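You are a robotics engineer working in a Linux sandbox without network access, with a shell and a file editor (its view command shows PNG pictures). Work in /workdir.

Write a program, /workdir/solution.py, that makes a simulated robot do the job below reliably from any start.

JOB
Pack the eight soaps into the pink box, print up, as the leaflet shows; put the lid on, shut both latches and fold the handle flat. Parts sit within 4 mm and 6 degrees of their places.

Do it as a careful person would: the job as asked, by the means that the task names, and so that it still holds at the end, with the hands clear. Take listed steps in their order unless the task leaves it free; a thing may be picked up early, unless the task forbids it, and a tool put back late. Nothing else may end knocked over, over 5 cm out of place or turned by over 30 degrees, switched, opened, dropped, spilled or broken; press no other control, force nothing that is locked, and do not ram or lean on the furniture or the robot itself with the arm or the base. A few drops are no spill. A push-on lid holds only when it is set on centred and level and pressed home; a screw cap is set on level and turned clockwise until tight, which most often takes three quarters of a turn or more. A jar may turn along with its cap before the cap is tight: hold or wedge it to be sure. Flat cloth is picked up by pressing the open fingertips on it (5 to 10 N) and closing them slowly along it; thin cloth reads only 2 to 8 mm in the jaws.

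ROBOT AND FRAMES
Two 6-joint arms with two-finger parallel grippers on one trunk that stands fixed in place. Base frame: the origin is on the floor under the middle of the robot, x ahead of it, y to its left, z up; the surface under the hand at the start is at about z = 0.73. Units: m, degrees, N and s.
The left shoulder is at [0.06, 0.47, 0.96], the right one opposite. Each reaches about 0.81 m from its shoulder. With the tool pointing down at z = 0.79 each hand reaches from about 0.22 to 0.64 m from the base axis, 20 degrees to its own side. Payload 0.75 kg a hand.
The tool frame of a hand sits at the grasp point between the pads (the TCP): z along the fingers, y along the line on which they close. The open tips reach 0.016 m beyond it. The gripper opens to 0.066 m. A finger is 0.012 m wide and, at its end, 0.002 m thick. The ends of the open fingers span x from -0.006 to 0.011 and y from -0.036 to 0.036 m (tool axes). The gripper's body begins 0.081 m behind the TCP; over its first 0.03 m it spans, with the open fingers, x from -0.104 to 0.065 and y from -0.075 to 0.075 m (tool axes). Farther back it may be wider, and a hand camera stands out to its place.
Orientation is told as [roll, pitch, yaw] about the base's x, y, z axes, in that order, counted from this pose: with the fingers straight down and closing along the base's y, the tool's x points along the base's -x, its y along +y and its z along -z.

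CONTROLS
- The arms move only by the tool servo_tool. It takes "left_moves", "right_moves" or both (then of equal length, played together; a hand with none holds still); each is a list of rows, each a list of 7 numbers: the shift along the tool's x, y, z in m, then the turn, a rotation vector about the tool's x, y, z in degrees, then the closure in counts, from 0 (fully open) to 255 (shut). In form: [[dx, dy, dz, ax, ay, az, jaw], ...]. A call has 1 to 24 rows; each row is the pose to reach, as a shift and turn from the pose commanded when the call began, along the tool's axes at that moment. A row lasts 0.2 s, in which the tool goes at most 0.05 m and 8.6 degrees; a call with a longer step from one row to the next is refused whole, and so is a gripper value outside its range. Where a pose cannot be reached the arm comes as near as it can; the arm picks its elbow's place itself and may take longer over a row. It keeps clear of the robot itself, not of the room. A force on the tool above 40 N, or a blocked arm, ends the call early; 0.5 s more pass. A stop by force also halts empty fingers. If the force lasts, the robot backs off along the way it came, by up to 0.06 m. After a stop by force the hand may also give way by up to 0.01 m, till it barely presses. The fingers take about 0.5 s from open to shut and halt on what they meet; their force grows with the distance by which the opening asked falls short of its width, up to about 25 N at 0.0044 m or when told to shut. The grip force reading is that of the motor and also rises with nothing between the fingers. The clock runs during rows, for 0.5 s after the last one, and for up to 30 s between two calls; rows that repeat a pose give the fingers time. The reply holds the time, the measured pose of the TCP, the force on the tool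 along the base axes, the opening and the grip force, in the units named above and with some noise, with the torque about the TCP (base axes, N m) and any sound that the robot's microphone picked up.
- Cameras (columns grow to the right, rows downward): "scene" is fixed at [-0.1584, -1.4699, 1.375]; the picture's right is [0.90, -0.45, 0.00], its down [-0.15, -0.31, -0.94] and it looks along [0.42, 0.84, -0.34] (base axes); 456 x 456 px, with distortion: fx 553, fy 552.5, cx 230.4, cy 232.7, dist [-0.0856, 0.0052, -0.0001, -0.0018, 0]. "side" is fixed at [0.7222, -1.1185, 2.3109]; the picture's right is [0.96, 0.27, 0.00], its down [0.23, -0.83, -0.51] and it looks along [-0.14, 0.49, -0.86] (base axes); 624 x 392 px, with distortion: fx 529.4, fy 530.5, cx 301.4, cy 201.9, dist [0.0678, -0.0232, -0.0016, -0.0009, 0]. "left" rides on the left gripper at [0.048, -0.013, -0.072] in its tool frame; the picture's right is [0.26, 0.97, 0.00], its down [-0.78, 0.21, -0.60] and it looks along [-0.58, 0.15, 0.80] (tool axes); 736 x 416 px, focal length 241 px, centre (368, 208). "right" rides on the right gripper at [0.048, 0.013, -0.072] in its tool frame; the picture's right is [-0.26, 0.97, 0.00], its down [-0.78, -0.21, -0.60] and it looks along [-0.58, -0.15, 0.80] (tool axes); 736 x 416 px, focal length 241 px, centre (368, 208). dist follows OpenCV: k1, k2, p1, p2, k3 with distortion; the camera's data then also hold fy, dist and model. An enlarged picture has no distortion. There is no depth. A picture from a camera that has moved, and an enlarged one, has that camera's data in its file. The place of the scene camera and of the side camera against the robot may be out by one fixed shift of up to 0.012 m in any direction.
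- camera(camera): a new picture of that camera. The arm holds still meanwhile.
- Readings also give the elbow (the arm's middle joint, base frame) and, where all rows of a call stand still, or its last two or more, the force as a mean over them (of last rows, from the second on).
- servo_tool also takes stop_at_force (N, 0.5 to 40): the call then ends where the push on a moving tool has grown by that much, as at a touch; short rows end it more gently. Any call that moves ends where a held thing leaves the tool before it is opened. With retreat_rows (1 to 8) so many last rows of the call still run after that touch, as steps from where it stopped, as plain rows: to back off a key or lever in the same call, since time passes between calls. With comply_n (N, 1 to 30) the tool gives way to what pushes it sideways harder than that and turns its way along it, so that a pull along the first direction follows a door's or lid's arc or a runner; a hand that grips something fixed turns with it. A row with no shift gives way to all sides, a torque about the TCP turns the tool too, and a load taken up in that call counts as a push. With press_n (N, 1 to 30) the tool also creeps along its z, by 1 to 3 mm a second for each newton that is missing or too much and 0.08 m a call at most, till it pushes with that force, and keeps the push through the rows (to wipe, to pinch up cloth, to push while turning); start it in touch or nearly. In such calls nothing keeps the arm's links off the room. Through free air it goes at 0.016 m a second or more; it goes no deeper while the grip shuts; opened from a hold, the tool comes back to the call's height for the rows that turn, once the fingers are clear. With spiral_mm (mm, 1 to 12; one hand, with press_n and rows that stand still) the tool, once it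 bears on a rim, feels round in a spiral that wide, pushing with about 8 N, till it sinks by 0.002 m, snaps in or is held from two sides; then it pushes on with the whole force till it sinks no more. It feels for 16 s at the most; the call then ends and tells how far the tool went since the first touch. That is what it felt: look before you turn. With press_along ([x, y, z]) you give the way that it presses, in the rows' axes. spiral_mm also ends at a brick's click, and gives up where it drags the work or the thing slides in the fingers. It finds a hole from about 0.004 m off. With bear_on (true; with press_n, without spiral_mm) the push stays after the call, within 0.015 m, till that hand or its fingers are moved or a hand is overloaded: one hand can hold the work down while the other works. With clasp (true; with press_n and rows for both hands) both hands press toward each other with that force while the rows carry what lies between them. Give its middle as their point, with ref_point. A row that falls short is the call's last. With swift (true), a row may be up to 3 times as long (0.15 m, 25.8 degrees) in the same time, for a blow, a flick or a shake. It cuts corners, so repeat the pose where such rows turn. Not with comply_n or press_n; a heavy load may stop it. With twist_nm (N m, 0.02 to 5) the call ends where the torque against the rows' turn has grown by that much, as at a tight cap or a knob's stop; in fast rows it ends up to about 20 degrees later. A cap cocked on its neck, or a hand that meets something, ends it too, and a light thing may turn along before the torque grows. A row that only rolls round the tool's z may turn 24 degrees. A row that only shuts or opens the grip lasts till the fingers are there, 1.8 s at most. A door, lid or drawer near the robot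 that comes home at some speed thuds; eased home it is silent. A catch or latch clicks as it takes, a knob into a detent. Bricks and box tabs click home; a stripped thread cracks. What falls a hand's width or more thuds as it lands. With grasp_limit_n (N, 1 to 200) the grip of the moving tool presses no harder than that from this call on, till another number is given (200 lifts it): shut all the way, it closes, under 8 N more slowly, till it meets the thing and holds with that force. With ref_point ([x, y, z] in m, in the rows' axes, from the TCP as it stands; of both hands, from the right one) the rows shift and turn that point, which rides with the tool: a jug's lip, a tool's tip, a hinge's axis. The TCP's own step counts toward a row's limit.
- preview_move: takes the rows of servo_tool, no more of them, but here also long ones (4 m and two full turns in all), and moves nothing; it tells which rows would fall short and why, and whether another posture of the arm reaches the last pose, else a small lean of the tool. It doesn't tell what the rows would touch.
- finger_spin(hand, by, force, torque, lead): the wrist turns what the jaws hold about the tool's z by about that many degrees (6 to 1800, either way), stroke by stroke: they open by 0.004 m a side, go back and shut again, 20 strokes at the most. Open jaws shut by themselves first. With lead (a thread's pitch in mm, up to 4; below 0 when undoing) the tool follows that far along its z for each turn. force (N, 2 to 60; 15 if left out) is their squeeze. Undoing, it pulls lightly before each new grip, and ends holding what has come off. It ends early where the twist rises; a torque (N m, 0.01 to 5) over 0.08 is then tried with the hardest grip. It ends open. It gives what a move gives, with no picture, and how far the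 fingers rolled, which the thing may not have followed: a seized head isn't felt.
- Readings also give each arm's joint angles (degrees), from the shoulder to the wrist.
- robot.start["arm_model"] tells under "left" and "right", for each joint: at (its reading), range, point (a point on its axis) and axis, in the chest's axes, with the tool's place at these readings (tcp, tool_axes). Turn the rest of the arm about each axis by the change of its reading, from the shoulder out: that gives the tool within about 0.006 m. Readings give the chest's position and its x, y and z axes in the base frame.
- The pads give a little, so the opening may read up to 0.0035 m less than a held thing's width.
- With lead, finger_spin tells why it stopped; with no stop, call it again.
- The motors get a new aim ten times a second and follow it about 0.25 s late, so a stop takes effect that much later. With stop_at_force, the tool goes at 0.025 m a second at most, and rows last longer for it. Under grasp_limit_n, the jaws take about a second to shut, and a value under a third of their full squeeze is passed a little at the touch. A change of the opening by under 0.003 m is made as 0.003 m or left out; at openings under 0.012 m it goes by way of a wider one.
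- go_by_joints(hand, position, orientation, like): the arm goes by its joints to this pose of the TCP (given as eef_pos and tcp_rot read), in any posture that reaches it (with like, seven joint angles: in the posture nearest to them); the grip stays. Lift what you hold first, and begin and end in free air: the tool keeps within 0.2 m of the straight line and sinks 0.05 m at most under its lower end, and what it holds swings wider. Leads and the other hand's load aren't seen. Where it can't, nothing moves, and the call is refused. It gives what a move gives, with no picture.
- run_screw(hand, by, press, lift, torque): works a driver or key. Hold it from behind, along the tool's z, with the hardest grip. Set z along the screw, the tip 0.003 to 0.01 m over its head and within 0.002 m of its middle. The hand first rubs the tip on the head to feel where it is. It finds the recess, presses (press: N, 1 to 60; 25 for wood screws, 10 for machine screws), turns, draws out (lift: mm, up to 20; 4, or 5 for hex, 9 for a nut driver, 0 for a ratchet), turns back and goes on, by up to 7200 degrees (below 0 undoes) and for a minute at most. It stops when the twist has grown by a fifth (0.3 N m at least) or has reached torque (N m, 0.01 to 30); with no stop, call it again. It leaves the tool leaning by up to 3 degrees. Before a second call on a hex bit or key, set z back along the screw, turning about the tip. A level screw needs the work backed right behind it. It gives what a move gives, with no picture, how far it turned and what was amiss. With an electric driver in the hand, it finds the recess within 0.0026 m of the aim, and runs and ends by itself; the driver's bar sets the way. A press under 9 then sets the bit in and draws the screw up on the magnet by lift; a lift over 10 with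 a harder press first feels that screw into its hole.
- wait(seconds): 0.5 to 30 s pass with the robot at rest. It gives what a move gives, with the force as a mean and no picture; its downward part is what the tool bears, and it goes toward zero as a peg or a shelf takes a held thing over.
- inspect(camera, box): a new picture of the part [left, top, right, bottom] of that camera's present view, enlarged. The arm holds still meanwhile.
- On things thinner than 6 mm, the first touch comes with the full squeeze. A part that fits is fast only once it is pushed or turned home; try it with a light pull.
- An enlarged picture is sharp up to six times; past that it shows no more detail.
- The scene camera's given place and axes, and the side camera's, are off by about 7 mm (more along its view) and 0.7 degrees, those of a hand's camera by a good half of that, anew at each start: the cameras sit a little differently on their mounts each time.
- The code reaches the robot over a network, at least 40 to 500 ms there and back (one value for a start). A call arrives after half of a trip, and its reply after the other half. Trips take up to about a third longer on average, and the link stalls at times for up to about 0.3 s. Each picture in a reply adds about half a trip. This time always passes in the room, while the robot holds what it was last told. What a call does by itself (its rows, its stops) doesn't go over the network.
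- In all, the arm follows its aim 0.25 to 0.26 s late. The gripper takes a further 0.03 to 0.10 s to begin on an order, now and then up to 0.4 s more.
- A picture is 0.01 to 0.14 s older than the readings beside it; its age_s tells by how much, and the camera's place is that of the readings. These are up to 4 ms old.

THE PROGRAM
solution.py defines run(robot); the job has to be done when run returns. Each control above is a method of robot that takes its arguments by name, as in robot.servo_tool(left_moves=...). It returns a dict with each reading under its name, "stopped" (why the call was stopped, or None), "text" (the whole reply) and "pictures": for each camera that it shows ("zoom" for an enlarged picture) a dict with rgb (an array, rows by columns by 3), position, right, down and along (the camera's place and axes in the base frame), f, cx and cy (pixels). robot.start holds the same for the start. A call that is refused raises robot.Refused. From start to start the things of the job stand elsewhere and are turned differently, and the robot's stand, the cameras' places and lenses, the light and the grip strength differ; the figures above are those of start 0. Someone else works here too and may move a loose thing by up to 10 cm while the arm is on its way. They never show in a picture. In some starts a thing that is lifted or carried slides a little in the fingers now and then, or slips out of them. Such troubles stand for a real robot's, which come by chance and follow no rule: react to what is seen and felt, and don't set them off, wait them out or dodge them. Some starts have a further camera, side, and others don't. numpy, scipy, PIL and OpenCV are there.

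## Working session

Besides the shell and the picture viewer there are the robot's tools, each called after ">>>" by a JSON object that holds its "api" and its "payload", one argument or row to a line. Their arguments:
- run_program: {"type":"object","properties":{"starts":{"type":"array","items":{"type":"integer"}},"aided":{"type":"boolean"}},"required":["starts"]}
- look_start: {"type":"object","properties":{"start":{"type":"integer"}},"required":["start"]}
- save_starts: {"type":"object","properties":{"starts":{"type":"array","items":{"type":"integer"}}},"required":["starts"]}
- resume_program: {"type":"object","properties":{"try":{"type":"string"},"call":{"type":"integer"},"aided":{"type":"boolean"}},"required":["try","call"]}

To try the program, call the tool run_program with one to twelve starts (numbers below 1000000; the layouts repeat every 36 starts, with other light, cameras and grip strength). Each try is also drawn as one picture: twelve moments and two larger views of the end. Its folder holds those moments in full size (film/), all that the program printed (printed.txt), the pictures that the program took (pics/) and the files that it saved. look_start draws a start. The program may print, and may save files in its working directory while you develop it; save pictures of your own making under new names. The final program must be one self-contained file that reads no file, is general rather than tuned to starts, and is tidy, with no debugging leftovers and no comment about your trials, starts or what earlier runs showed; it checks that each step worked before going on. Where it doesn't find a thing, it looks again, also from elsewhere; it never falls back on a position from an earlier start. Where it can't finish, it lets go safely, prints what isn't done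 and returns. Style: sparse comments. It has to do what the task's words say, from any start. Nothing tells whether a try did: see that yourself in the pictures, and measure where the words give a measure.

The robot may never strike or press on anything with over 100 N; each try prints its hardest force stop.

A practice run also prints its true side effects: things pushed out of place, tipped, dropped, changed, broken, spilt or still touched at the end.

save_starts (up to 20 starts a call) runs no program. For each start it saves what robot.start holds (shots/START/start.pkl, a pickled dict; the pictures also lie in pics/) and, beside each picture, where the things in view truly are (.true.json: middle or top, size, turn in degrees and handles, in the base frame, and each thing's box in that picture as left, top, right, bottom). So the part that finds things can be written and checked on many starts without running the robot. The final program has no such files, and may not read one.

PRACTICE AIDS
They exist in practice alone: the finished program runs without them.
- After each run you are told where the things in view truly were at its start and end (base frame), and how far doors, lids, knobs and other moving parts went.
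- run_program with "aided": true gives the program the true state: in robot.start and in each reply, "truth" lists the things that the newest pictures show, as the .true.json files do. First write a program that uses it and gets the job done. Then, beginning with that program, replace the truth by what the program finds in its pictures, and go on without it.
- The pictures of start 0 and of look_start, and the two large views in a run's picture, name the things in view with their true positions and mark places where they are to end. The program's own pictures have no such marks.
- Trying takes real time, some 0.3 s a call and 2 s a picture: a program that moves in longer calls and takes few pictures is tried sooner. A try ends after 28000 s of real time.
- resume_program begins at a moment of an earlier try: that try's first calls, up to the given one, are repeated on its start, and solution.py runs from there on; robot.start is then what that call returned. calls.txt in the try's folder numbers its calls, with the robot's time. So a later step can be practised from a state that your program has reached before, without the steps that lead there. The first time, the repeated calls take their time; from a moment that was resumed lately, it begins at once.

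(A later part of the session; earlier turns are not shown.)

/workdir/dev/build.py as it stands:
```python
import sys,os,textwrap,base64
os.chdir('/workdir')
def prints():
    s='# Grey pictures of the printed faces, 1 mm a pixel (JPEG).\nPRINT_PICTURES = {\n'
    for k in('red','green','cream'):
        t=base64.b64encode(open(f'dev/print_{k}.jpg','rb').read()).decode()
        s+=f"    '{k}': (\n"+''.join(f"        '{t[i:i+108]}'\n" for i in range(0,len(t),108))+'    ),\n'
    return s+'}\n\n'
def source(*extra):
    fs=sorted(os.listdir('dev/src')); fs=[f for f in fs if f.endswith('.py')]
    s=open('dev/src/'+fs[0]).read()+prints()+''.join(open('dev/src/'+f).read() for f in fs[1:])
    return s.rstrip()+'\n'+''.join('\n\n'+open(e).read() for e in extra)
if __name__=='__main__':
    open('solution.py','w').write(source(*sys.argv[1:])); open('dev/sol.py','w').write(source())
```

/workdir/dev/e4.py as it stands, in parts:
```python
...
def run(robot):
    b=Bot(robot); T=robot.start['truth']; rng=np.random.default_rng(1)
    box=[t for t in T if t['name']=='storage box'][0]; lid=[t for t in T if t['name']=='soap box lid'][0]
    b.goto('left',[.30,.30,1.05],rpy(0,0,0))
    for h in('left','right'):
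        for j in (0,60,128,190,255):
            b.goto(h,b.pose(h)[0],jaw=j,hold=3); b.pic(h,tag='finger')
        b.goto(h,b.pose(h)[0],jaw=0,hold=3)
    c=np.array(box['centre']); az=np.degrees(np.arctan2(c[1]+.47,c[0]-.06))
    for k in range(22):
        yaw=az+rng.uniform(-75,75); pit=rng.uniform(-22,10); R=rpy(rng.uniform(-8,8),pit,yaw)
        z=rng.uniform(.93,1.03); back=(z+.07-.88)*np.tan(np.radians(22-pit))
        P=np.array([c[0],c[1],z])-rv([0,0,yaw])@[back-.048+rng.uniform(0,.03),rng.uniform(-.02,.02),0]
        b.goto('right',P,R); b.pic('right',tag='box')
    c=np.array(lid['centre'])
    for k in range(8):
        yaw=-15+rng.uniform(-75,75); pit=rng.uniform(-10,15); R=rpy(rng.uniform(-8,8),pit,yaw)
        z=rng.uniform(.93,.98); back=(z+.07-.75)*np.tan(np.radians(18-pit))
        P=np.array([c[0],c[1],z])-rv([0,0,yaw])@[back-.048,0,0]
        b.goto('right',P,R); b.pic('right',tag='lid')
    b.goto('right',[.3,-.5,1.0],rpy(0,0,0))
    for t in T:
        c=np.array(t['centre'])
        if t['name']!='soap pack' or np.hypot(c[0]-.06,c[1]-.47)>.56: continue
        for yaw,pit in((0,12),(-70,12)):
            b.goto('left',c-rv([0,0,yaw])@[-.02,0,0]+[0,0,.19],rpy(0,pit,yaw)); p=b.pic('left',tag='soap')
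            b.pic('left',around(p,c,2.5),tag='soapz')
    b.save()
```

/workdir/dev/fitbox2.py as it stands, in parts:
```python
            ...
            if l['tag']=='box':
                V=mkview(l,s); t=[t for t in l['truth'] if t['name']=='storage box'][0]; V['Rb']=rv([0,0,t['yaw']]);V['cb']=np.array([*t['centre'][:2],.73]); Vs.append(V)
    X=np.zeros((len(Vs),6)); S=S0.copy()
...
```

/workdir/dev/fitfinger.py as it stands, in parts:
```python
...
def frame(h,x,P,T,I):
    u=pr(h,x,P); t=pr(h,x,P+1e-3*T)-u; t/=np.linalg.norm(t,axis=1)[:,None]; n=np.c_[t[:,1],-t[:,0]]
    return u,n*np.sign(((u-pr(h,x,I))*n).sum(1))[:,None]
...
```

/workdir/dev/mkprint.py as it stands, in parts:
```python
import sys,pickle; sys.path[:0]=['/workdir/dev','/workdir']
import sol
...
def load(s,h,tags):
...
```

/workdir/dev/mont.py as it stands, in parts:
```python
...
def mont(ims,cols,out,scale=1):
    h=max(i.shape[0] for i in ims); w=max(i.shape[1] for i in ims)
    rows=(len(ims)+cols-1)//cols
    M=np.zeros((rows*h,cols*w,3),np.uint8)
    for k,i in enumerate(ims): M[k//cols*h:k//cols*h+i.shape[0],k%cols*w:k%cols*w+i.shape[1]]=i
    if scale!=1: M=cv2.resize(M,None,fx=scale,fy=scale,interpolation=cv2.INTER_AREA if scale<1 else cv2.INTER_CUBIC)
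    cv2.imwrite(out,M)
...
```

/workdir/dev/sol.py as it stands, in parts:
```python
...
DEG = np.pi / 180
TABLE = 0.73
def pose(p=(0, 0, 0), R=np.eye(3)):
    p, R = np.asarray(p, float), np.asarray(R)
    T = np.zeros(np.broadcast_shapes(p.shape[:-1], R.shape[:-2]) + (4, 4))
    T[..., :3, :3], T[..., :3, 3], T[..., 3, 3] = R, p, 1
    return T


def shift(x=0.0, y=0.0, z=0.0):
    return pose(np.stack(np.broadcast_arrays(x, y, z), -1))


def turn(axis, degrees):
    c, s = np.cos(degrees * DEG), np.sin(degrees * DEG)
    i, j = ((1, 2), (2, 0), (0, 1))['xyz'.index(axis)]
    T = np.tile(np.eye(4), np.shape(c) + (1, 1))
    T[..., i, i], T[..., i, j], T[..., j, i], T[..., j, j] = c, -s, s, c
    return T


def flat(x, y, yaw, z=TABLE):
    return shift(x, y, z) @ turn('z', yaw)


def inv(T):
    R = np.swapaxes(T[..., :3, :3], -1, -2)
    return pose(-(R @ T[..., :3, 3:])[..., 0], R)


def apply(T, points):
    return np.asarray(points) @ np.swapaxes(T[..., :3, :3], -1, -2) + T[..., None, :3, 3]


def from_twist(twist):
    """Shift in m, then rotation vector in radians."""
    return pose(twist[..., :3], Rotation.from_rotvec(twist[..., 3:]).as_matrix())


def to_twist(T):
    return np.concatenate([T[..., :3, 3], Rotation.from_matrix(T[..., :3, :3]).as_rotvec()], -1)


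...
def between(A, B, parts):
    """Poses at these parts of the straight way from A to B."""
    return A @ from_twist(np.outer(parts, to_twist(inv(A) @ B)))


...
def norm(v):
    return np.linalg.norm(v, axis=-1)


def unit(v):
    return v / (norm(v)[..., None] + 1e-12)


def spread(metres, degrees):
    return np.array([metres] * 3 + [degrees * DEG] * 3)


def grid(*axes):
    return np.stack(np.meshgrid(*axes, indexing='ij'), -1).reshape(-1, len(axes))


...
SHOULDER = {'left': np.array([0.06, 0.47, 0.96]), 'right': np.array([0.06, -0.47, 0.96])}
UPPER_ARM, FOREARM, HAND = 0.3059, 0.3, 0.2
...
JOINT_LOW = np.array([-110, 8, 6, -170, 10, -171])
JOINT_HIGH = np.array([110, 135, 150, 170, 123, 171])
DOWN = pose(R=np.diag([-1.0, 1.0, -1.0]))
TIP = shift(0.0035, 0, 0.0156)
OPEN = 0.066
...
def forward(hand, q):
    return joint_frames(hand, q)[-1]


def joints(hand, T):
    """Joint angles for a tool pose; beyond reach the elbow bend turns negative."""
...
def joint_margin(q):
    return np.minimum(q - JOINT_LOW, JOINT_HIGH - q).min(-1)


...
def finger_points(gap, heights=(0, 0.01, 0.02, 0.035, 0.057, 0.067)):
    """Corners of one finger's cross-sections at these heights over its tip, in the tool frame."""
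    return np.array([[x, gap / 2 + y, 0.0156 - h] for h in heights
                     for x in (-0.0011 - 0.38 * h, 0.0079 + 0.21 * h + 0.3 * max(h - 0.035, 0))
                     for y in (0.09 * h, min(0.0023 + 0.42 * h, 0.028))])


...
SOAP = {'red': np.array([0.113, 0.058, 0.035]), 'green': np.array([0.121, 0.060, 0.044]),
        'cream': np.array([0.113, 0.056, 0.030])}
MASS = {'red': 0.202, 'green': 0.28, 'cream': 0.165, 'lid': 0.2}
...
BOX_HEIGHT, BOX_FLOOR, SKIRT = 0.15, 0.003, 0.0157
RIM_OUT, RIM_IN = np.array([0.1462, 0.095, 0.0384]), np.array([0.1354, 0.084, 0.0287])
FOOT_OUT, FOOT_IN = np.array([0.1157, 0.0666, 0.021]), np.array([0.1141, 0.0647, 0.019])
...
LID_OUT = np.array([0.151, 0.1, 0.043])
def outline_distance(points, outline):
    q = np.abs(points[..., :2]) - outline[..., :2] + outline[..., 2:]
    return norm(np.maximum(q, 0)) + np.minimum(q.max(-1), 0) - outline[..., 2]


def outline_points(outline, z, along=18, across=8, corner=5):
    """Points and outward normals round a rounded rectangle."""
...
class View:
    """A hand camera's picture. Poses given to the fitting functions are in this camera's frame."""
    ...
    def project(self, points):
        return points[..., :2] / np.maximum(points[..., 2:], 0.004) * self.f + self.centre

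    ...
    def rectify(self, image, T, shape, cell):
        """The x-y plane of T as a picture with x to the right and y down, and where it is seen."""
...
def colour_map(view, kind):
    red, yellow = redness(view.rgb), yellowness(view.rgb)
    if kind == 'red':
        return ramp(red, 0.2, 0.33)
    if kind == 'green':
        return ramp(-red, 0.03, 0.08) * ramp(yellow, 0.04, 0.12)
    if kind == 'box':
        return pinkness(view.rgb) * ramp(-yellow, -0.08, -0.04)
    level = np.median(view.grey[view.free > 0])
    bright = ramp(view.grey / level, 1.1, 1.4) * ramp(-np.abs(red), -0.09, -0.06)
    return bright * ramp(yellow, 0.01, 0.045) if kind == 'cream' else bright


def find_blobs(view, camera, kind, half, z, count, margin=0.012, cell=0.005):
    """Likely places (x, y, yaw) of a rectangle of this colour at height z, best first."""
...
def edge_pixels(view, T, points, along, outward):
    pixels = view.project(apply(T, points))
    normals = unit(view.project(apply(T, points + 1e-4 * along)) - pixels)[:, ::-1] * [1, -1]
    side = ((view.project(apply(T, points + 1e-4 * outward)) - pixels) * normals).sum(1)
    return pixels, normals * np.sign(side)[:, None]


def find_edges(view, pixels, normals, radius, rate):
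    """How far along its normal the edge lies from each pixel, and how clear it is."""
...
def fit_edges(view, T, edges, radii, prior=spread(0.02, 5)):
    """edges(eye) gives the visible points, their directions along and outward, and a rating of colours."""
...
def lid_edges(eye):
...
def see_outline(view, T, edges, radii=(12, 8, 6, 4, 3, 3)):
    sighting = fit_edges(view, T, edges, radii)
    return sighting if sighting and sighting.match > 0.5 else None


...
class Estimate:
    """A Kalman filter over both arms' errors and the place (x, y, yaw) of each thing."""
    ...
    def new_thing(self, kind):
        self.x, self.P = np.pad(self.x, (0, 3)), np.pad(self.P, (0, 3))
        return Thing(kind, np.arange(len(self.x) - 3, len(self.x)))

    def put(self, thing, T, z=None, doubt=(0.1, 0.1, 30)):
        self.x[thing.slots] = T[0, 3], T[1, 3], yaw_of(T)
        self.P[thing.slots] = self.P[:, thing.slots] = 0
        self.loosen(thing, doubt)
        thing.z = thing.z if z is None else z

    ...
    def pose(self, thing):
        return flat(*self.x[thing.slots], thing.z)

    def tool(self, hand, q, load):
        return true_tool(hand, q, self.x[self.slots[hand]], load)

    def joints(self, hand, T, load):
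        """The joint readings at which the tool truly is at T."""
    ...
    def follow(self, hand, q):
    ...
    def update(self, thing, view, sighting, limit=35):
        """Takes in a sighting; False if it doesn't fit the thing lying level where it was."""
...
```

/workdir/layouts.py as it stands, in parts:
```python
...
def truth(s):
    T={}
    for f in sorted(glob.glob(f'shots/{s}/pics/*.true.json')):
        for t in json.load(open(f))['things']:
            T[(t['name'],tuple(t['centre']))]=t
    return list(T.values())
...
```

View /workdir/pics/m.png

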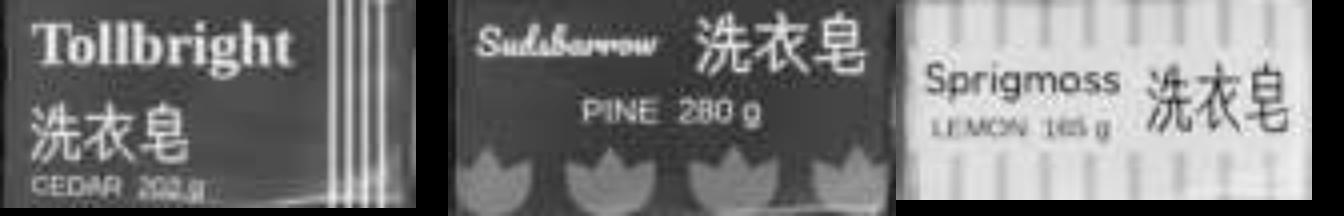

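```bash
cd /workdir; python dev/build.py; cat > dev/t_lid.py <<'EOF'
import sys,pickle,time; sys.path[:0]=['/workdir/dev','/workdir']
import sol
from mkprint import *
ims=[]; LV=[]
for s in(4,16,20):
    V=load(s,'right',('box','lid')); E=Estimate(); box=E.new_thing('box'); lid=E.new_thing('lid'); tr={t['name']:t for t in truth(s)}
    for j,v in enumerate(V):
        E.follow('right',v.q); cam=E.tool('right',v.q,0)@v.mount
        if v.tag=='box':
            if j==0:
                b=find_blobs(v,cam,'box',RIM_OUT[:2],TABLE+.14,1,.03); print(b,tr['storage box']['centre'],tr['storage box']['yaw']); E.put(box,flat(*b[0]),TABLE)
            S=see_outline(v,inv(cam)@E.pose(box),box_edges,(24,16,12,8,6,4,3,3) if j==0 else (12,8,6,4,3,3))
            if S is None: print('miss'); continue
            ok=E.update(box,v,S); print(f'{S.match:.2f}/{E.surprise:.0f}',end=' ')
        else:
            t=tr['soap box lid']; b=find_blobs(v,cam,'lid',LID_OUT[:2],TABLE+.015,1,.03)
            T=inv(cam)@flat(*t['centre'][:2],t['yaw']); S=fit_edges(v,T,lid_edges,(8,6,4,3,3)); print(np.array(b)[:1],t['centre'],t['yaw'],S.match,to_twist(inv(T)@S.T)/spread(.001,1)); LV.append((v,S.T,T))
            if j%3==0 and s!=16: ims.append(v.rectify(v.rgb,S.T@shift(z=.018),(440,680),.0005)[0])
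    print(E.x[box.slots],E.x[:10])
pickle.dump(LV,open('dev/lidviews.pkl','wb'))
mont([np.clip((i[:,:,::-1]-np.percentile(i,30))*1.8+60,0,255).astype(np.uint8) for i in ims],3,'pics/m2.png',.9)
EOF
python dev/t_lid.py
```

```text
4 right 0.0659 [-3.43 -0.46  2.28  0.05 -0.11  0.12] 1.0
4 right 0.0499 [-3.45 -0.5   2.42  0.05 -0.09  0.09] 1.0
4 right 0.033 [-3.48 -0.48  2.36  0.08 -0.08  0.06] 1.0
[(np.float64(0.47000000000000003), np.float64(-0.27), np.float64(97.5))] [0.468, -0.27, 0.805] 104.0
0.85/1 0.86/2 0.85/1 0.94/1 0.79/2 0.87/2 0.98/2 0.87/1 0.92/1 0.91/2 0.86/5 0.91/4 0.79/1 0.82/1 0.80/2 0.83/2 0.91/1 0.85/0 0.84/1 0.83/1 0.77/1 0.92/2 [[ 0.46 -0.64  0.  ]] [0.467, -0.631, 0.741] -176.0 1.0 [ 1.59  8.03 -1.29  0.35 -0.01 -0.82]
[[ 0.46 -0.64  0.  ]] [0.467, -0.631, 0.741] -176.0 1.0 [ 2.27  8.26 -1.56 -0.03 -0.16 -0.45]
[[ 0.46 -0.65  0.  ]] [0.467, -0.631, 0.741] -176.0 1.0 [ 2.86  6.89 -0.76 -0.17  0.01 -0.53]
[[ 0.46 -0.64  0.  ]] [0.467, -0.631, 0.741] -176.0 1.0 [ 2.56  8.08 -2.19  1.21 -0.03 -0.81]
[[ 0.47 -0.64  0.  ]] [0.467, -0.631, 0.741] -176.0 0.9791666666666666 [ 2.42  8.73 -0.86 -0.21 -0.31 -0.68]
[[ 0.46 -0.64  0.  ]] [0.467, -0.631, 0.741] -176.0 1.0 [ 2.01  7.43 -1.33 -0.5  -0.23 -0.66]
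[] [0.467, -0.631, 0.741] -176.0 1.0 [ 2.19  8.18 -0.48 -0.58 -0.27 -0.64]
[[ 0.46 -0.64  0.  ]] [0.467, -0.631, 0.741] -176.0 1.0 [ 3.09  7.61 -1.62  0.94 -0.1  -0.82]
[  0.47  -0.28 103.27] [-0.   -0.43 -0.12 -2.96 -0.03 -3.81 -0.   -0.19 -0.42 -0.02]
16 right 0.0659 [ 2.46  5.22  0.65 -0.09  0.05  0.05] 1.0
16 right 0.05 [ 2.46  5.23  0.59 -0.09  0.03  0.06] 0.93
16 right 0.0331 [ 2.43  5.24  0.61 -0.07  0.04  0.05] 0.89
[(np.float64(0.44000000000000006), np.float64(-0.265), np.float64(0.0))] [0.444, -0.268, 0.805] 4.0
0.95/1 0.88/1 1.00/1 0.95/0 0.82/0 0.96/4 0.91/1 1.00/0 0.99/1 0.96/4 0.97/2 0.99/1 0.89/1 0.91/1 0.98/3 1.00/1 0.91/1 0.94/1 0.94/0 0.95/1 0.99/0 0.87/6 [[ 0.49 -0.6  52.5 ]] [0.476, -0.601, 0.741] 55.0 1.0 [ 0.87 -8.65 -1.39 -0.16 -0.31 -0.26]
[[ 0.48 -0.61 52.5 ]] [0.476, -0.601, 0.741] 55.0 1.0 [ 0.54 -8.57 -0.61 -0.21  0.29 -0.29]
[[ 0.48 -0.61 52.5 ]] [0.476, -0.601, 0.741] 55.0 1.0 [ 0.19 -8.71 -1.1   0.71 -0.11  0.04]
[[ 0.48 -0.61 52.5 ]] [0.476, -0.601, 0.741] 55.0 1.0 [ 0.72 -7.47 -0.58 -0.04  0.28 -0.39]
[[ 0.48 -0.61 52.5 ]] [0.476, -0.601, 0.741] 55.0 1.0 [-0.37 -9.91 -0.49  0.3   0.14 -0.09]
[[ 0.49 -0.61 52.5 ]] [0.476, -0.601, 0.741] 55.0 1.0 [-0.89 -8.1  -0.36 -0.29 -0.89  0.13]
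[[ 0.49 -0.61 52.5 ]] [0.476, -0.601, 0.741] 55.0 1.0 [-0.   -8.99 -1.    0.56 -0.46 -0.1 ]
[[ 0.49 -0.61 52.5 ]] [0.476, -0.601, 0.741] 55.0 1.0 [-0.95 -8.44 -0.51 -0.37 -0.47 -0.26]
[ 0.45 -0.27  3.66] [ 0.22 -0.08 -0.1  -2.38 -2.14 -2.08  0.   -0.03 -0.37 -0.31]
20 right 0.0659 [-0.78 -1.42  0.76  0.06 -0.    0.23] 1.0
20 right 0.05 [-0.84 -1.43  0.85  0.09  0.01  0.2 ] 1.0
20 right 0.033 [-0.93 -1.55  1.25  0.1   0.04  0.16] 1.0
[(np.float64(0.43000000000000005), np.float64(-0.255), np.float64(30.0))] [0.433, -0.252, 0.805] -154.0
0.87/1 0.96/1 0.95/1 0.86/1 0.93/0 0.90/1 0.84/0 0.91/1 0.94/0 0.94/1 0.87/1 0.92/1 0.95/1 0.93/0 0.93/2 0.84/0 0.93/0 0.92/0 0.87/1 0.87/1 0.90/0 0.92/0 [[ 0.41 -0.6  30.  ]] [0.401, -0.593, 0.741] 30.0 1.0 [ 3.07 -8.26 -1.54  0.13 -0.34 -0.84]
[[ 0.41 -0.6  30.  ]] [0.401, -0.593, 0.741] 30.0 1.0 [ 3.97 -7.56 -1.34 -0.45 -0.35 -1.08]
[[ 0.41 -0.6  30.  ]] [0.401, -0.593, 0.741] 30.0 1.0 [ 3.68 -7.57 -1.19  0.58 -0.52 -0.86]
[[ 0.41 -0.6  30.  ]] [0.401, -0.593, 0.741] 30.0 1.0 [ 4.42 -8.07 -0.72  0.59 -0.13 -0.91]
[[ 0.41 -0.6  30.  ]] [0.401, -0.593, 0.741] 30.0 1.0 [ 3.98 -7.53 -1.2   0.36 -0.32 -0.97]
[] [0.401, -0.593, 0.741] 30.0 1.0 [ 3.91 -6.84  0.06 -0.3  -0.87 -0.71]
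[[ 0.41 -0.6  30.  ]] [0.401, -0.593, 0.741] 30.0 1.0 [ 3.06 -7.4  -1.29  0.25 -0.78 -0.72]
[[ 0.41 -0.6  30.  ]] [0.401, -0.593, 0.741] 30.0 1.0 [ 4.25 -7.69 -0.52  0.38  0.21 -1.09]
[ 0.44 -0.26 25.11] [ 0.06  0.11 -0.47 -2.26 -1.52  1.88 -0.   -0.06  0.46  0.18]
```

View /workdir/pics/m2.png

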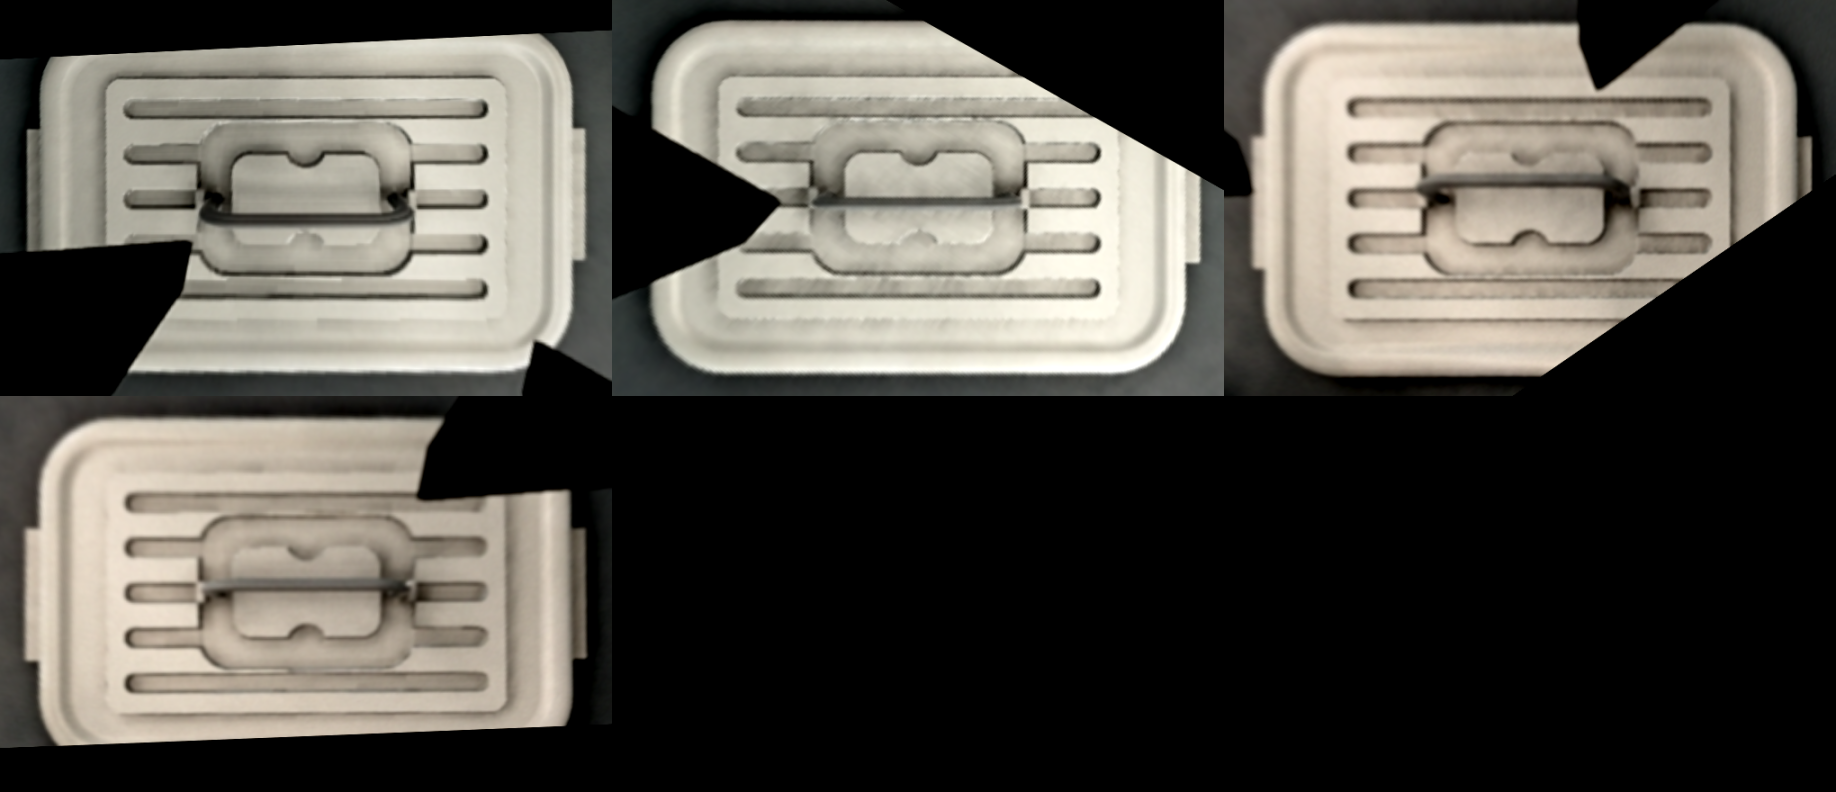

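```bash
cd /workdir; cat > dev/fitlid.py <<'EOF'
import sys,pickle; sys.path[:0]=['/workdir/dev','/workdir']
import sol; from sol import *
from scipy.optimize import least_squares
LV=pickle.load(open('dev/lidviews.pkl','rb'))
def setp(p):
    sol.LID_OUT=np.array([p[0],p[1],p[2]]); sol.LID_PROFILE=np.array([[0,p[5]],[0,p[3]],[p[4]*.3,p[3]+p[4]*.7],[p[4]*.7,p[3]+p[4]*.95]])
p=np.array([.151,.1,.043,.012,.006,0.]); Ts=[l[1] for l in LV]
for it in range(3):
    setp(p); obs=[]
    for (v,_,T0),T in zip(LV,Ts):
        P,A,N,rate=lid_edges(inv(T)[:3,3]); u,n=edge_pixels(v,T,P,A,N); d,c=find_edges(v,u,n,3,rate); obs.append((c>.3,u+d[:,None]*n,n))
    def r(x):
        setp(x[:6]/1000); out=[]
        for (v,_,T0),T,(m,u,n),t in zip(LV,Ts,obs,x[6:].reshape(-1,6)):
            T=T@from_twist(t*spread(.001,1)); out+=[((v.project(apply(T,lid_edges(inv(T)[:3,3])[0]))-u)*n).sum(1)[m]/.4,(to_twist(inv(T0)@T)/spread(.0007,.3))[2:5]]
        return np.concatenate(out+[[(x[1]-100)/.2,x[5]/1,(x[4]-6)/2]])
    from scipy.sparse import lil_matrix
    x0=np.r_[p*1000,np.zeros(6*len(LV))]; sp=lil_matrix((len(r(x0)),len(x0))); sp[:,:6]=1; i=0
    for j,o in enumerate(obs): sp[i:i+o[0].sum()+3,6+6*j:12+6*j]=1; i+=o[0].sum()+3
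    o=least_squares(r,x0,jac_sparsity=sp,loss='soft_l1',max_nfev=15); p=o.x[:6]/1000; Ts=[T@from_twist(t*spread(.001,1)) for T,t in zip(Ts,o.x[6:].reshape(-1,6))]
    print(np.round(p*1000,1),np.median(np.abs(o.fun))*.4)
EOF
python dev/fitlid.py
```

```text
[151.3  99.9  42.5  10.7   2.9  -0.2] 0.05746302294811156
[151.3  99.9  42.5  10.7   2.9  -0.2] 0.0513748628194929
[151.3  99.9  42.5  10.7   2.9  -0.2] 0.0497390611250718
```

```bash
cd /workdir; cat > dev/src/d_room.py <<'EOF'
# ---------------------------------------------------------------- clearances

# Each thing as upright prisms: half length, half width, corner radius, bottom, top.
PRISMS = {kind: [(length / 2 + 0.004, width / 2, 0.002, -height, 0)] for kind, (length, width, height) in SOAP.items()}
PRISMS['lid'] = [(*LID_OUT, 0, 0.021), (0.161, 0.038, 0, 0, 0.018), (0.058, 0.005, 0, 0, 0.057)]
PRISMS['box'] = [(0.123, 0.073, 0.026, 0, 0.048), (0.134, 0.083, 0.032, 0.055, 0.13), (*RIM_OUT, 0.132, BOX_HEIGHT),
                 (0.165, 0.046, 0, 0.095, 0.14)]
PRISMS['leaflet'] = [(0.08, 0.215, 0, 0, 0.3)]
LEANING = turn('y', 27) @ shift(0.08)


def prism_points(a, b, r, bottom, top):
    ring = outline_points((a, b, r), 0, int(2 * a / 0.03) + 2, int(2 * b / 0.03) + 2, 2 if r > 0.01 else 1)[0]
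    return np.vstack([ring + [0, 0, bottom], ring + [0, 0, top], grid([-a / 2, 0, a / 2], [0], [bottom])])


BODY = {kind: np.vstack([prism_points(*prism) for prism in prisms]) for kind, prisms in PRISMS.items()}


def gripper_points(gap):
    # Lower edges of the finger rail and of the two cameras: x, y and height over the tips.
    edges = (((-0.018, 0.02, 0.09), (-0.018, 0.075, 0.09), 5), ((0.018, 0.02, 0.09), (0.018, 0.075, 0.09), 5),
             ((0.018, 0.075, 0.115), (-0.018, 0.075, 0.115), 2), ((0.05, 0.016, 0.089), (0.065, 0.016, 0.101), 2),
             ((0.065, 0.016, 0.115), (0.065, 0.016, 0.13), 2), ((-0.102, 0.022, 0.111), (-0.06, 0.022, 0.131), 5),
             ((-0.111, 0.022, 0.132), (-0.09, 0.022, 0.155), 2), ((0.032, 0.025, 0.14), (0.032, 0.025, 0.26), 4),
             ((-0.032, 0.025, 0.16), (-0.032, 0.025, 0.26), 3))
    body = np.vstack([np.linspace(*edge) for edge in edges]) * [1, 1, -1] + [0, 0, TIP[2, 3]]
    half = np.vstack([finger_points(gap), body])
    return np.vstack([half, half * [1, -1, 1]])


def gaps(layout, points):
    """The least distance of each cloud of points to each thing of a layout {thing: pose}."""
    result = []
    for thing, T in layout.items():
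        local = apply(inv(T), points)
        least = 1.0
        for *outline, bottom, top in PRISMS[thing.kind]:
            out = outline_distance(local, np.array(outline))
            over = np.maximum(bottom - local[..., 2], local[..., 2] - top)
            distance = np.hypot(np.maximum(out, 0), np.maximum(over, 0)) + np.minimum(np.maximum(out, over), 0)
            least = np.minimum(least, distance.min(-1))
        result.append(least)
    return np.stack(result, -1)


def wall_gap(points):
    """The least distance to the walls of each cloud of points that reaches into the box, in the box's frame."""
    height = np.minimum(points[..., 2:] / BOX_HEIGHT, 1)
    inside = -outline_distance(points, FOOT_IN + height * (RIM_IN - FOOT_IN))
    over = points[..., 2] - BOX_HEIGHT
    return np.where((inside > 0) & (over > 0), np.hypot(inside, over), np.maximum(inside, over)).min(-1)


def without(layout, *things):
    return {thing: T for thing, T in layout.items() if thing not in things}


def grip_pose(tilt, offset=0.0, depth=0.014):
    """The tool in a thing's frame: tips this far along x and under the top, pointing toward x by tilt."""
    return shift(offset, 0, -depth) @ turn('y', -tilt) @ DOWN @ inv(TIP)


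EOF
cat > dev/src/e_arm.py <<'EOF'
# ---------------------------------------------------------------- moving an arm

class Setback(Exception):
    """A step didn't work, or found things changed."""


def camera_mount(hand):
    side = 1 if hand == 'right' else -1
    axes = [[-0.256 * side, 0.9667, 0], [-0.7758, -0.2054 * side, -0.5966], [-0.5768, -0.1528 * side, 0.8025]]
    return pose((0.0483, 0.0129 * side, -0.0722), Rotation.from_matrix(np.transpose(axes)).as_matrix())


class Arm:
    def __init__(self, robot, hand, estimate):
        self.robot, self.hand, self.estimate = robot, hand, estimate
        self.mount, self.balance = camera_mount(hand), 1.0
        self.held, self.grasp, self.opening = None, None, OPEN
        # How far each joint's command has to lead it, going up and going down.
        self.lead = np.array([[0.2, 1.4, 0.5, 0.3, 0.3, 0.3], [-0.2, -0.8, -0.5, -0.3, -0.3, -0.3]])
        self.read(robot.start)
        self.command = self.q

    @property
    def load(self):
        return MASS[self.held.kind] if self.held else 0.0

    @property
    def tool(self):
        return self.estimate.tool(self.hand, self.q, self.load)

    def joints_for(self, T):
        return self.estimate.joints(self.hand, T, self.load)

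    def points(self):
        own = gripper_points(self.gap)
        return np.vstack([own, apply(self.grasp, BODY[self.held.kind])]) if self.held else own

    def read(self, reply):
        R = Rotation.from_euler('xyz', reply[self.hand + '_tcp_rot'], degrees=True).as_matrix()
        self.q = joints(self.hand, pose(reply[self.hand + '_eef_pos'], R @ DOWN[:3, :3]))
        self.gap, self.force = reply[self.hand + '_finger_gap'], np.array(reply[self.hand + '_contact_force'])

    def play(self, commands, **options):
        """Runs through these commanded joint angles, one a row."""
        jaw = float(np.clip(255 * (1 - self.opening / OPEN), 0, 255))
        self.heard = ''
        for first in range(0, len(commands), 24):
            part = np.array(commands[first:first + 24])
            steps = to_twist(inv(forward(self.hand, self.command)) @ forward(self.hand, part)) / spread(1, 1)
            reply = self.robot.servo_tool(**{self.hand + '_moves': [[*map(float, s), jaw] for s in steps]}, **options)
            self.read(reply)
            self.reply, self.command = reply, part[-1]
            self.heard += reply['text']
            if reply['stopped'] or np.abs(self.command - self.q).max() > 25:
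                self.command = self.q
                return False
        return True

    def rows(self, corners, step):
        """Rows through these joint angles that ease in and out of each."""
        rows = []
        for a, b in zip([self.command, *corners], corners):
            for n in itertools.count(1):
                parts = np.linspace(0, 1, n + 1)
                way = a + np.outer(0.3 * parts + 0.35 * (1 - np.cos(np.pi * parts)), b - a)
                T = forward(self.hand, way)
                moves = to_twist(inv(T[:-1]) @ T[1:])
                if norm(moves[:, :3]).max() < step and norm(moves[:, 3:]).max() < min(8, 250 * step) * DEG:
                    break
            rows += list(way[1:])
        return rows

    def go(self, way, step=0.02, learn=True):
        """Moves through these joint readings, leading each joint by what its friction takes."""
        way, commands = [self.q, *way], [self.command]
        for a, b in zip(way, way[1:]):
            lead = np.where(np.abs(b - a) > 0.06, np.where(b > a, *self.lead), commands[-1] - b)
            commands.append(b + lead)
        if not self.play(self.rows(commands[1:], step)):
            raise Setback(f'the {self.hand} arm was stopped')
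        if learn:
            change = way[-1] - way[-2]
            for leads, moved in zip(self.lead, (change > 0.06, change < -0.06)):
                leads[moved] += 0.8 * (np.clip(self.command - self.q, -3, 3) - leads)[moved]

    def line(self, *targets, step=0.02, learn=False):
        """Moves straight to each of these true poses in turn."""
        way = []
        for a, b in zip([self.tool, *targets], targets):
            count = int(norm(a[:3, 3] - b[:3, 3]) / 0.04) + 1
            way += list(self.joints_for(between(a, b, np.arange(1, count + 1) / count)))
        if joint_margin(np.array(way)).min() < -3:
            raise Setback(f'the {self.hand} arm cannot reach')
        self.go(way, step, learn)

    def miss(self, T, point=TIP):
        """How far this point of the tool is from where it would be at T, in base axes."""
        return (self.tool @ point)[:3, 3] - (T @ point)[:3, 3]

    def settle(self, T, point=TIP, across=0.0008, upright=0.003, tries=6):
        """Brings a point of the tool onto its place; the other joints make up for the sticky shoulder."""
        for _ in range(tries):
            miss, turned = self.miss(T, point), norm(to_twist(inv(T) @ self.tool)[3:]) / DEG
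            if norm(miss[:2]) < across and abs(miss[2]) < upright and turned < 1.2:
                return True
            wanted = self.joints_for(T)
            at = self.estimate.tool(self.hand, wanted + np.eye(7)[:, 1:] * 0.01, self.load) @ point
            J = np.c_[at[1:, :3, 3] - at[0, :3, 3], to_twist(inv(at[0]) @ at[1:])[:, 3:]].T / 0.01
            J /= np.array([across, across, upright, *[1.2 * DEG] * 3])[:, None]
            error, best = self.q - wanted, None
            for free in itertools.product((False, True), repeat=6):
                free, left = np.array(free), error.copy()
                if free.any():
                    left[free] = -np.linalg.lstsq(J[:, free], J[:, ~free] @ error[~free], rcond=None)[0]
                scatter = norm(J.T) * [0.05, 0.25, 0.12, 0.15, 0.12, 0.15] * free
                cost = norm(J @ left) ** 2 + norm(scatter) ** 2
                if best is None or cost < best[0]:
                    best = cost, wanted + left
            if np.abs(best[1] - self.q).max() <= 0.06:
                break
            self.go([best[1]])
        return norm(self.miss(T, point)[:2]) < 2 * across

    def raised(self, q, height):
        T = shift(z=height) @ forward(self.hand, q)
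        wrist = T[:3, 3] - HAND * T[:3, 2] - SHOULDER[self.hand]
        room = np.sqrt(0.595 ** 2 - wrist[2] ** 2)
        T[:2, 3] -= unit(wrist[:2]) * max(norm(wrist[:2]) - room, 0)
        return np.clip(joints(self.hand, T), JOINT_LOW, JOINT_HIGH) if height else q

    def travel(self, T, layout):
        """Goes to T by the lowest way that clears the things of the layout."""
        goal, points, best = self.joints_for(T), self.points(), None
        if joint_margin(goal) < -3:
            raise Setback(f'the {self.hand} arm cannot reach')
        for up, down in sorted(itertools.product((0, 0.03, 0.06, 0.1, 0.14, 0.19, 0.25), repeat=2), key=sum):
            corners = [self.q, self.raised(self.q, up), self.raised(goal, down), goal]
            way = np.vstack([np.linspace(a, b, int(np.abs(b - a).max() / 2.5) + 2) for a, b in zip(corners, corners[1:])])
            tools = self.estimate.tool(self.hand, way, self.load)
            clouds = apply(tools, points)
            room = np.c_[gaps(layout, clouds), clouds[..., 2].min(1) - TABLE]
            need = 0.025
            for end in (0, -1):
                away = norm(clouds - clouds[end])[:, ::8].max(1) - np.abs(tools[:, 2, 3] - tools[end, 2, 3])
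                need = np.minimum(need, room[end] - 0.002 + 0.3 * np.maximum(away - 0.03, 0)[:, None])
            slack = (room - need).min()
            if best is None or slack > best[0]:
                best = slack, [b for a, b in zip(corners, corners[1:]) if b is not a]
            if slack >= 0:
                break
        if best[0] < -0.02:
            raise Setback(f'the {self.hand} arm finds no clear way')
        self.go(best[1], 0.03 if self.held else 0.045)

    def fingers(self, opening, **options):
        self.opening = opening
        self.play([self.command] * 3, **options)

    def picture(self):
        for _ in range(3):
            before = self.tool
            reply = self.robot.camera(camera=self.hand)
            self.read(reply)
            if (np.abs(to_twist(inv(before) @ self.tool)) < spread(0.0007, 0.2)).all():
                break
        view = View(reply['pictures'][self.hand], self.balance)
        view.hand, view.q, view.load, view.mount = self.hand, self.q, self.load, self.mount
        self.estimate.follow(self.hand, self.q)
        return view


EOF
```

```text
(no output)
```

```bash
cd /workdir; sed -i 's/^LID_OUT = .*/LID_OUT = np.array([0.1513, 0.1, 0.0425])/' dev/src/a_core.py
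sed -i 's/^LID_PROFILE = .*/LID_PROFILE = np.array([[0, 0], [0, 0.0107], [0.0009, 0.0127], [0.002, 0.0135]])/; s/level = np.median(view.grey\[view.free > 0\])/level = np.percentile(view.grey[view.free > 0], 35)/' dev/src/b_vision.py
python dev/build.py; python - <<'EOF'
import sys; sys.path[:0]=['/workdir/dev']
from sol import *
G=gripper_points(OPEN)
for kind,x,top in(('red',.071,.038),('green',0,.047),('red',.071,.073),('green',0,.091),('cream',.071,.103)):
    l,w,h=SOAP[kind]; print(kind,top)
    for depth in(.011,.014,.017):
      for roll in ((0,) if x==0 else (10,13,16) if top<.05 else (0,4,8)):
        piv=shift(0,(w/2-.003),-h+.003); S=shift(x,0,top)@turn('z',90)@piv@turn('x',-roll)@inv(piv)
        best=[]
        for tilt in range(0,27,3):
            o=max((wall_gap(apply(S@grip_pose(tilt,s/1000,depth),G)),-s) for s in range(0,26,2)); best.append(f'{tilt}:{o[0]*1000:.0f}@{-o[1]}')
        print('  d',depth,'roll',roll,' '.join(best))
EOF
```

```text
red 0.038
  d 0.011 roll 10 0:-13@0 3:-8@0 6:-3@0 9:2@0 12:6@12 15:6@18 18:5@24 21:1@24 24:-5@24
  d 0.011 roll 13 0:-14@0 3:-9@0 6:-4@0 9:0@0 12:5@10 15:8@20 18:7@24 21:1@24 24:-5@24
  d 0.011 roll 16 0:-16@0 3:-11@0 6:-6@0 9:-1@0 12:3@8 15:7@18 18:7@24 21:1@24 24:-5@24
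  d 0.014 roll 10 0:-16@0 3:-11@0 6:-6@0 9:-1@0 12:3@8 15:5@16 18:4@22 21:1@24 24:-5@24
  d 0.014 roll 13 0:-17@0 3:-12@0 6:-7@0 9:-3@0 12:2@8 15:6@18 18:6@24 21:0@24 24:-5@24
  d 0.014 roll 16 0:-19@0 3:-14@0 6:-9@0 9:-3@0 12:-0@6 15:4@16 18:6@24 21:0@24 24:-5@24
  d 0.017 roll 10 0:-19@0 3:-14@0 6:-9@0 9:-3@0 12:-0@6 15:4@16 18:3@22 21:0@24 24:-6@24
  d 0.017 roll 13 0:-20@0 3:-15@0 6:-10@0 9:-4@0 12:-1@4 15:3@16 18:6@24 21:0@24 24:-6@24
  d 0.017 roll 16 0:-22@0 3:-17@0 6:-11@0 9:-4@0 12:-1@4 15:1@14 18:4@24 21:-0@24 24:-6@24
green 0.047
  d 0.011 roll 0 0:-3@0 3:2@0 6:7@0 9:12@10 12:17@20 15:14@24 18:8@24 21:2@24 24:-4@24
  d 0.014 roll 0 0:-6@0 3:-1@0 6:4@0 9:9@8 12:14@18 15:14@24 18:8@24 21:2@24 24:-4@24
  d 0.017 roll 0 0:-9@0 3:-4@0 6:1@0 9:6@4 12:11@16 15:14@24 18:7@24 21:1@24 24:-4@24
red 0.073
  d 0.011 roll 0 0:0@0 3:0@0 6:-0@0 9:-1@0 12:-3@0 15:-5@0 18:-7@2 21:-9@4 24:-12@6
  d 0.011 roll 4 0:7@0 3:7@0 6:7@0 9:5@0 12:4@2 15:2@6 18:-0@8 21:-2@10 24:-4@16
  d 0.011 roll 8 0:14@0 3:14@0 6:13@0 9:13@6 12:11@10 15:10@12 18:8@18 21:6@22 24:4@24
  d 0.014 roll 0 0:-1@0 3:-2@0 6:-3@0 9:-4@0 12:-6@0 15:-8@0 18:-10@0 21:-12@0 24:-13@4
  d 0.014 roll 4 0:6@0 3:5@0 6:4@0 9:2@0 12:1@0 15:-1@2 18:-3@6 21:-4@12 24:-5@16
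  d 0.014 roll 8 0:13@0 3:12@0 6:11@0 9:10@4 12:9@8 15:7@12 18:5@16 21:4@20 24:3@24
  d 0.017 roll 0 0:-4@0 3:-5@0 6:-6@0 9:-7@0 12:-9@0 15:-11@0 18:-12@0 21:-13@0 24:-13@8
  d 0.017 roll 4 0:3@0 3:2@0 6:1@0 9:-1@0 12:-2@0 15:-4@0 18:-5@4 21:-5@12 24:-6@16
  d 0.017 roll 8 0:10@0 3:10@0 6:8@0 9:7@2 12:6@6 15:5@10 18:4@16 21:3@20 24:0@22
green 0.091
  d 0.011 roll 0 0:41@6 3:42@14 6:40@20 9:37@24 12:31@24 15:25@24 18:20@24 21:15@24 24:10@24
  d 0.014 roll 0 0:38@4 3:41@16 6:39@22 9:36@24 12:30@24 15:24@24 18:19@24 21:14@24 24:9@24
  d 0.017 roll 0 0:35@2 3:40@16 6:38@22 9:34@24 12:29@24 15:23@24 18:18@24 21:13@24 24:6@24
cream 0.103
  d 0.011 roll 0 0:5@0 3:5@0 6:5@0 9:4@0 12:4@0 15:3@0 18:3@0 21:3@0 24:2@0
  d 0.011 roll 4 0:11@0 3:11@0 6:10@0 9:10@0 12:10@0 15:9@0 18:9@0 21:8@0 24:8@2
  d 0.011 roll 8 0:19@0 3:18@0 6:17@0 9:17@0 12:16@0 15:15@0 18:15@0 21:14@4 24:14@24
  d 0.014 roll 0 0:5@0 3:4@0 6:4@0 9:3@0 12:3@0 15:3@0 18:3@0 21:2@0 24:2@0
  d 0.014 roll 4 0:10@0 3:10@0 6:10@0 9:10@0 12:9@0 15:9@0 18:8@0 21:8@0 24:7@18
  d 0.014 roll 8 0:17@0 3:17@0 6:16@0 9:15@0 12:15@0 15:15@0 18:14@0 21:13@18 24:13@24
  d 0.017 roll 0 0:4@0 3:4@0 6:3@0 9:3@0 12:3@0 15:2@0 18:2@0 21:2@0 24:1@0
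  d 0.017 roll 4 0:10@0 3:10@0 6:9@0 9:9@0 12:9@0 15:8@0 18:8@0 21:7@0 24:7@20
  d 0.017 roll 8 0:16@0 3:15@0 6:15@0 9:15@0 12:14@0 15:14@0 18:13@0 21:13@20 24:11@24
```

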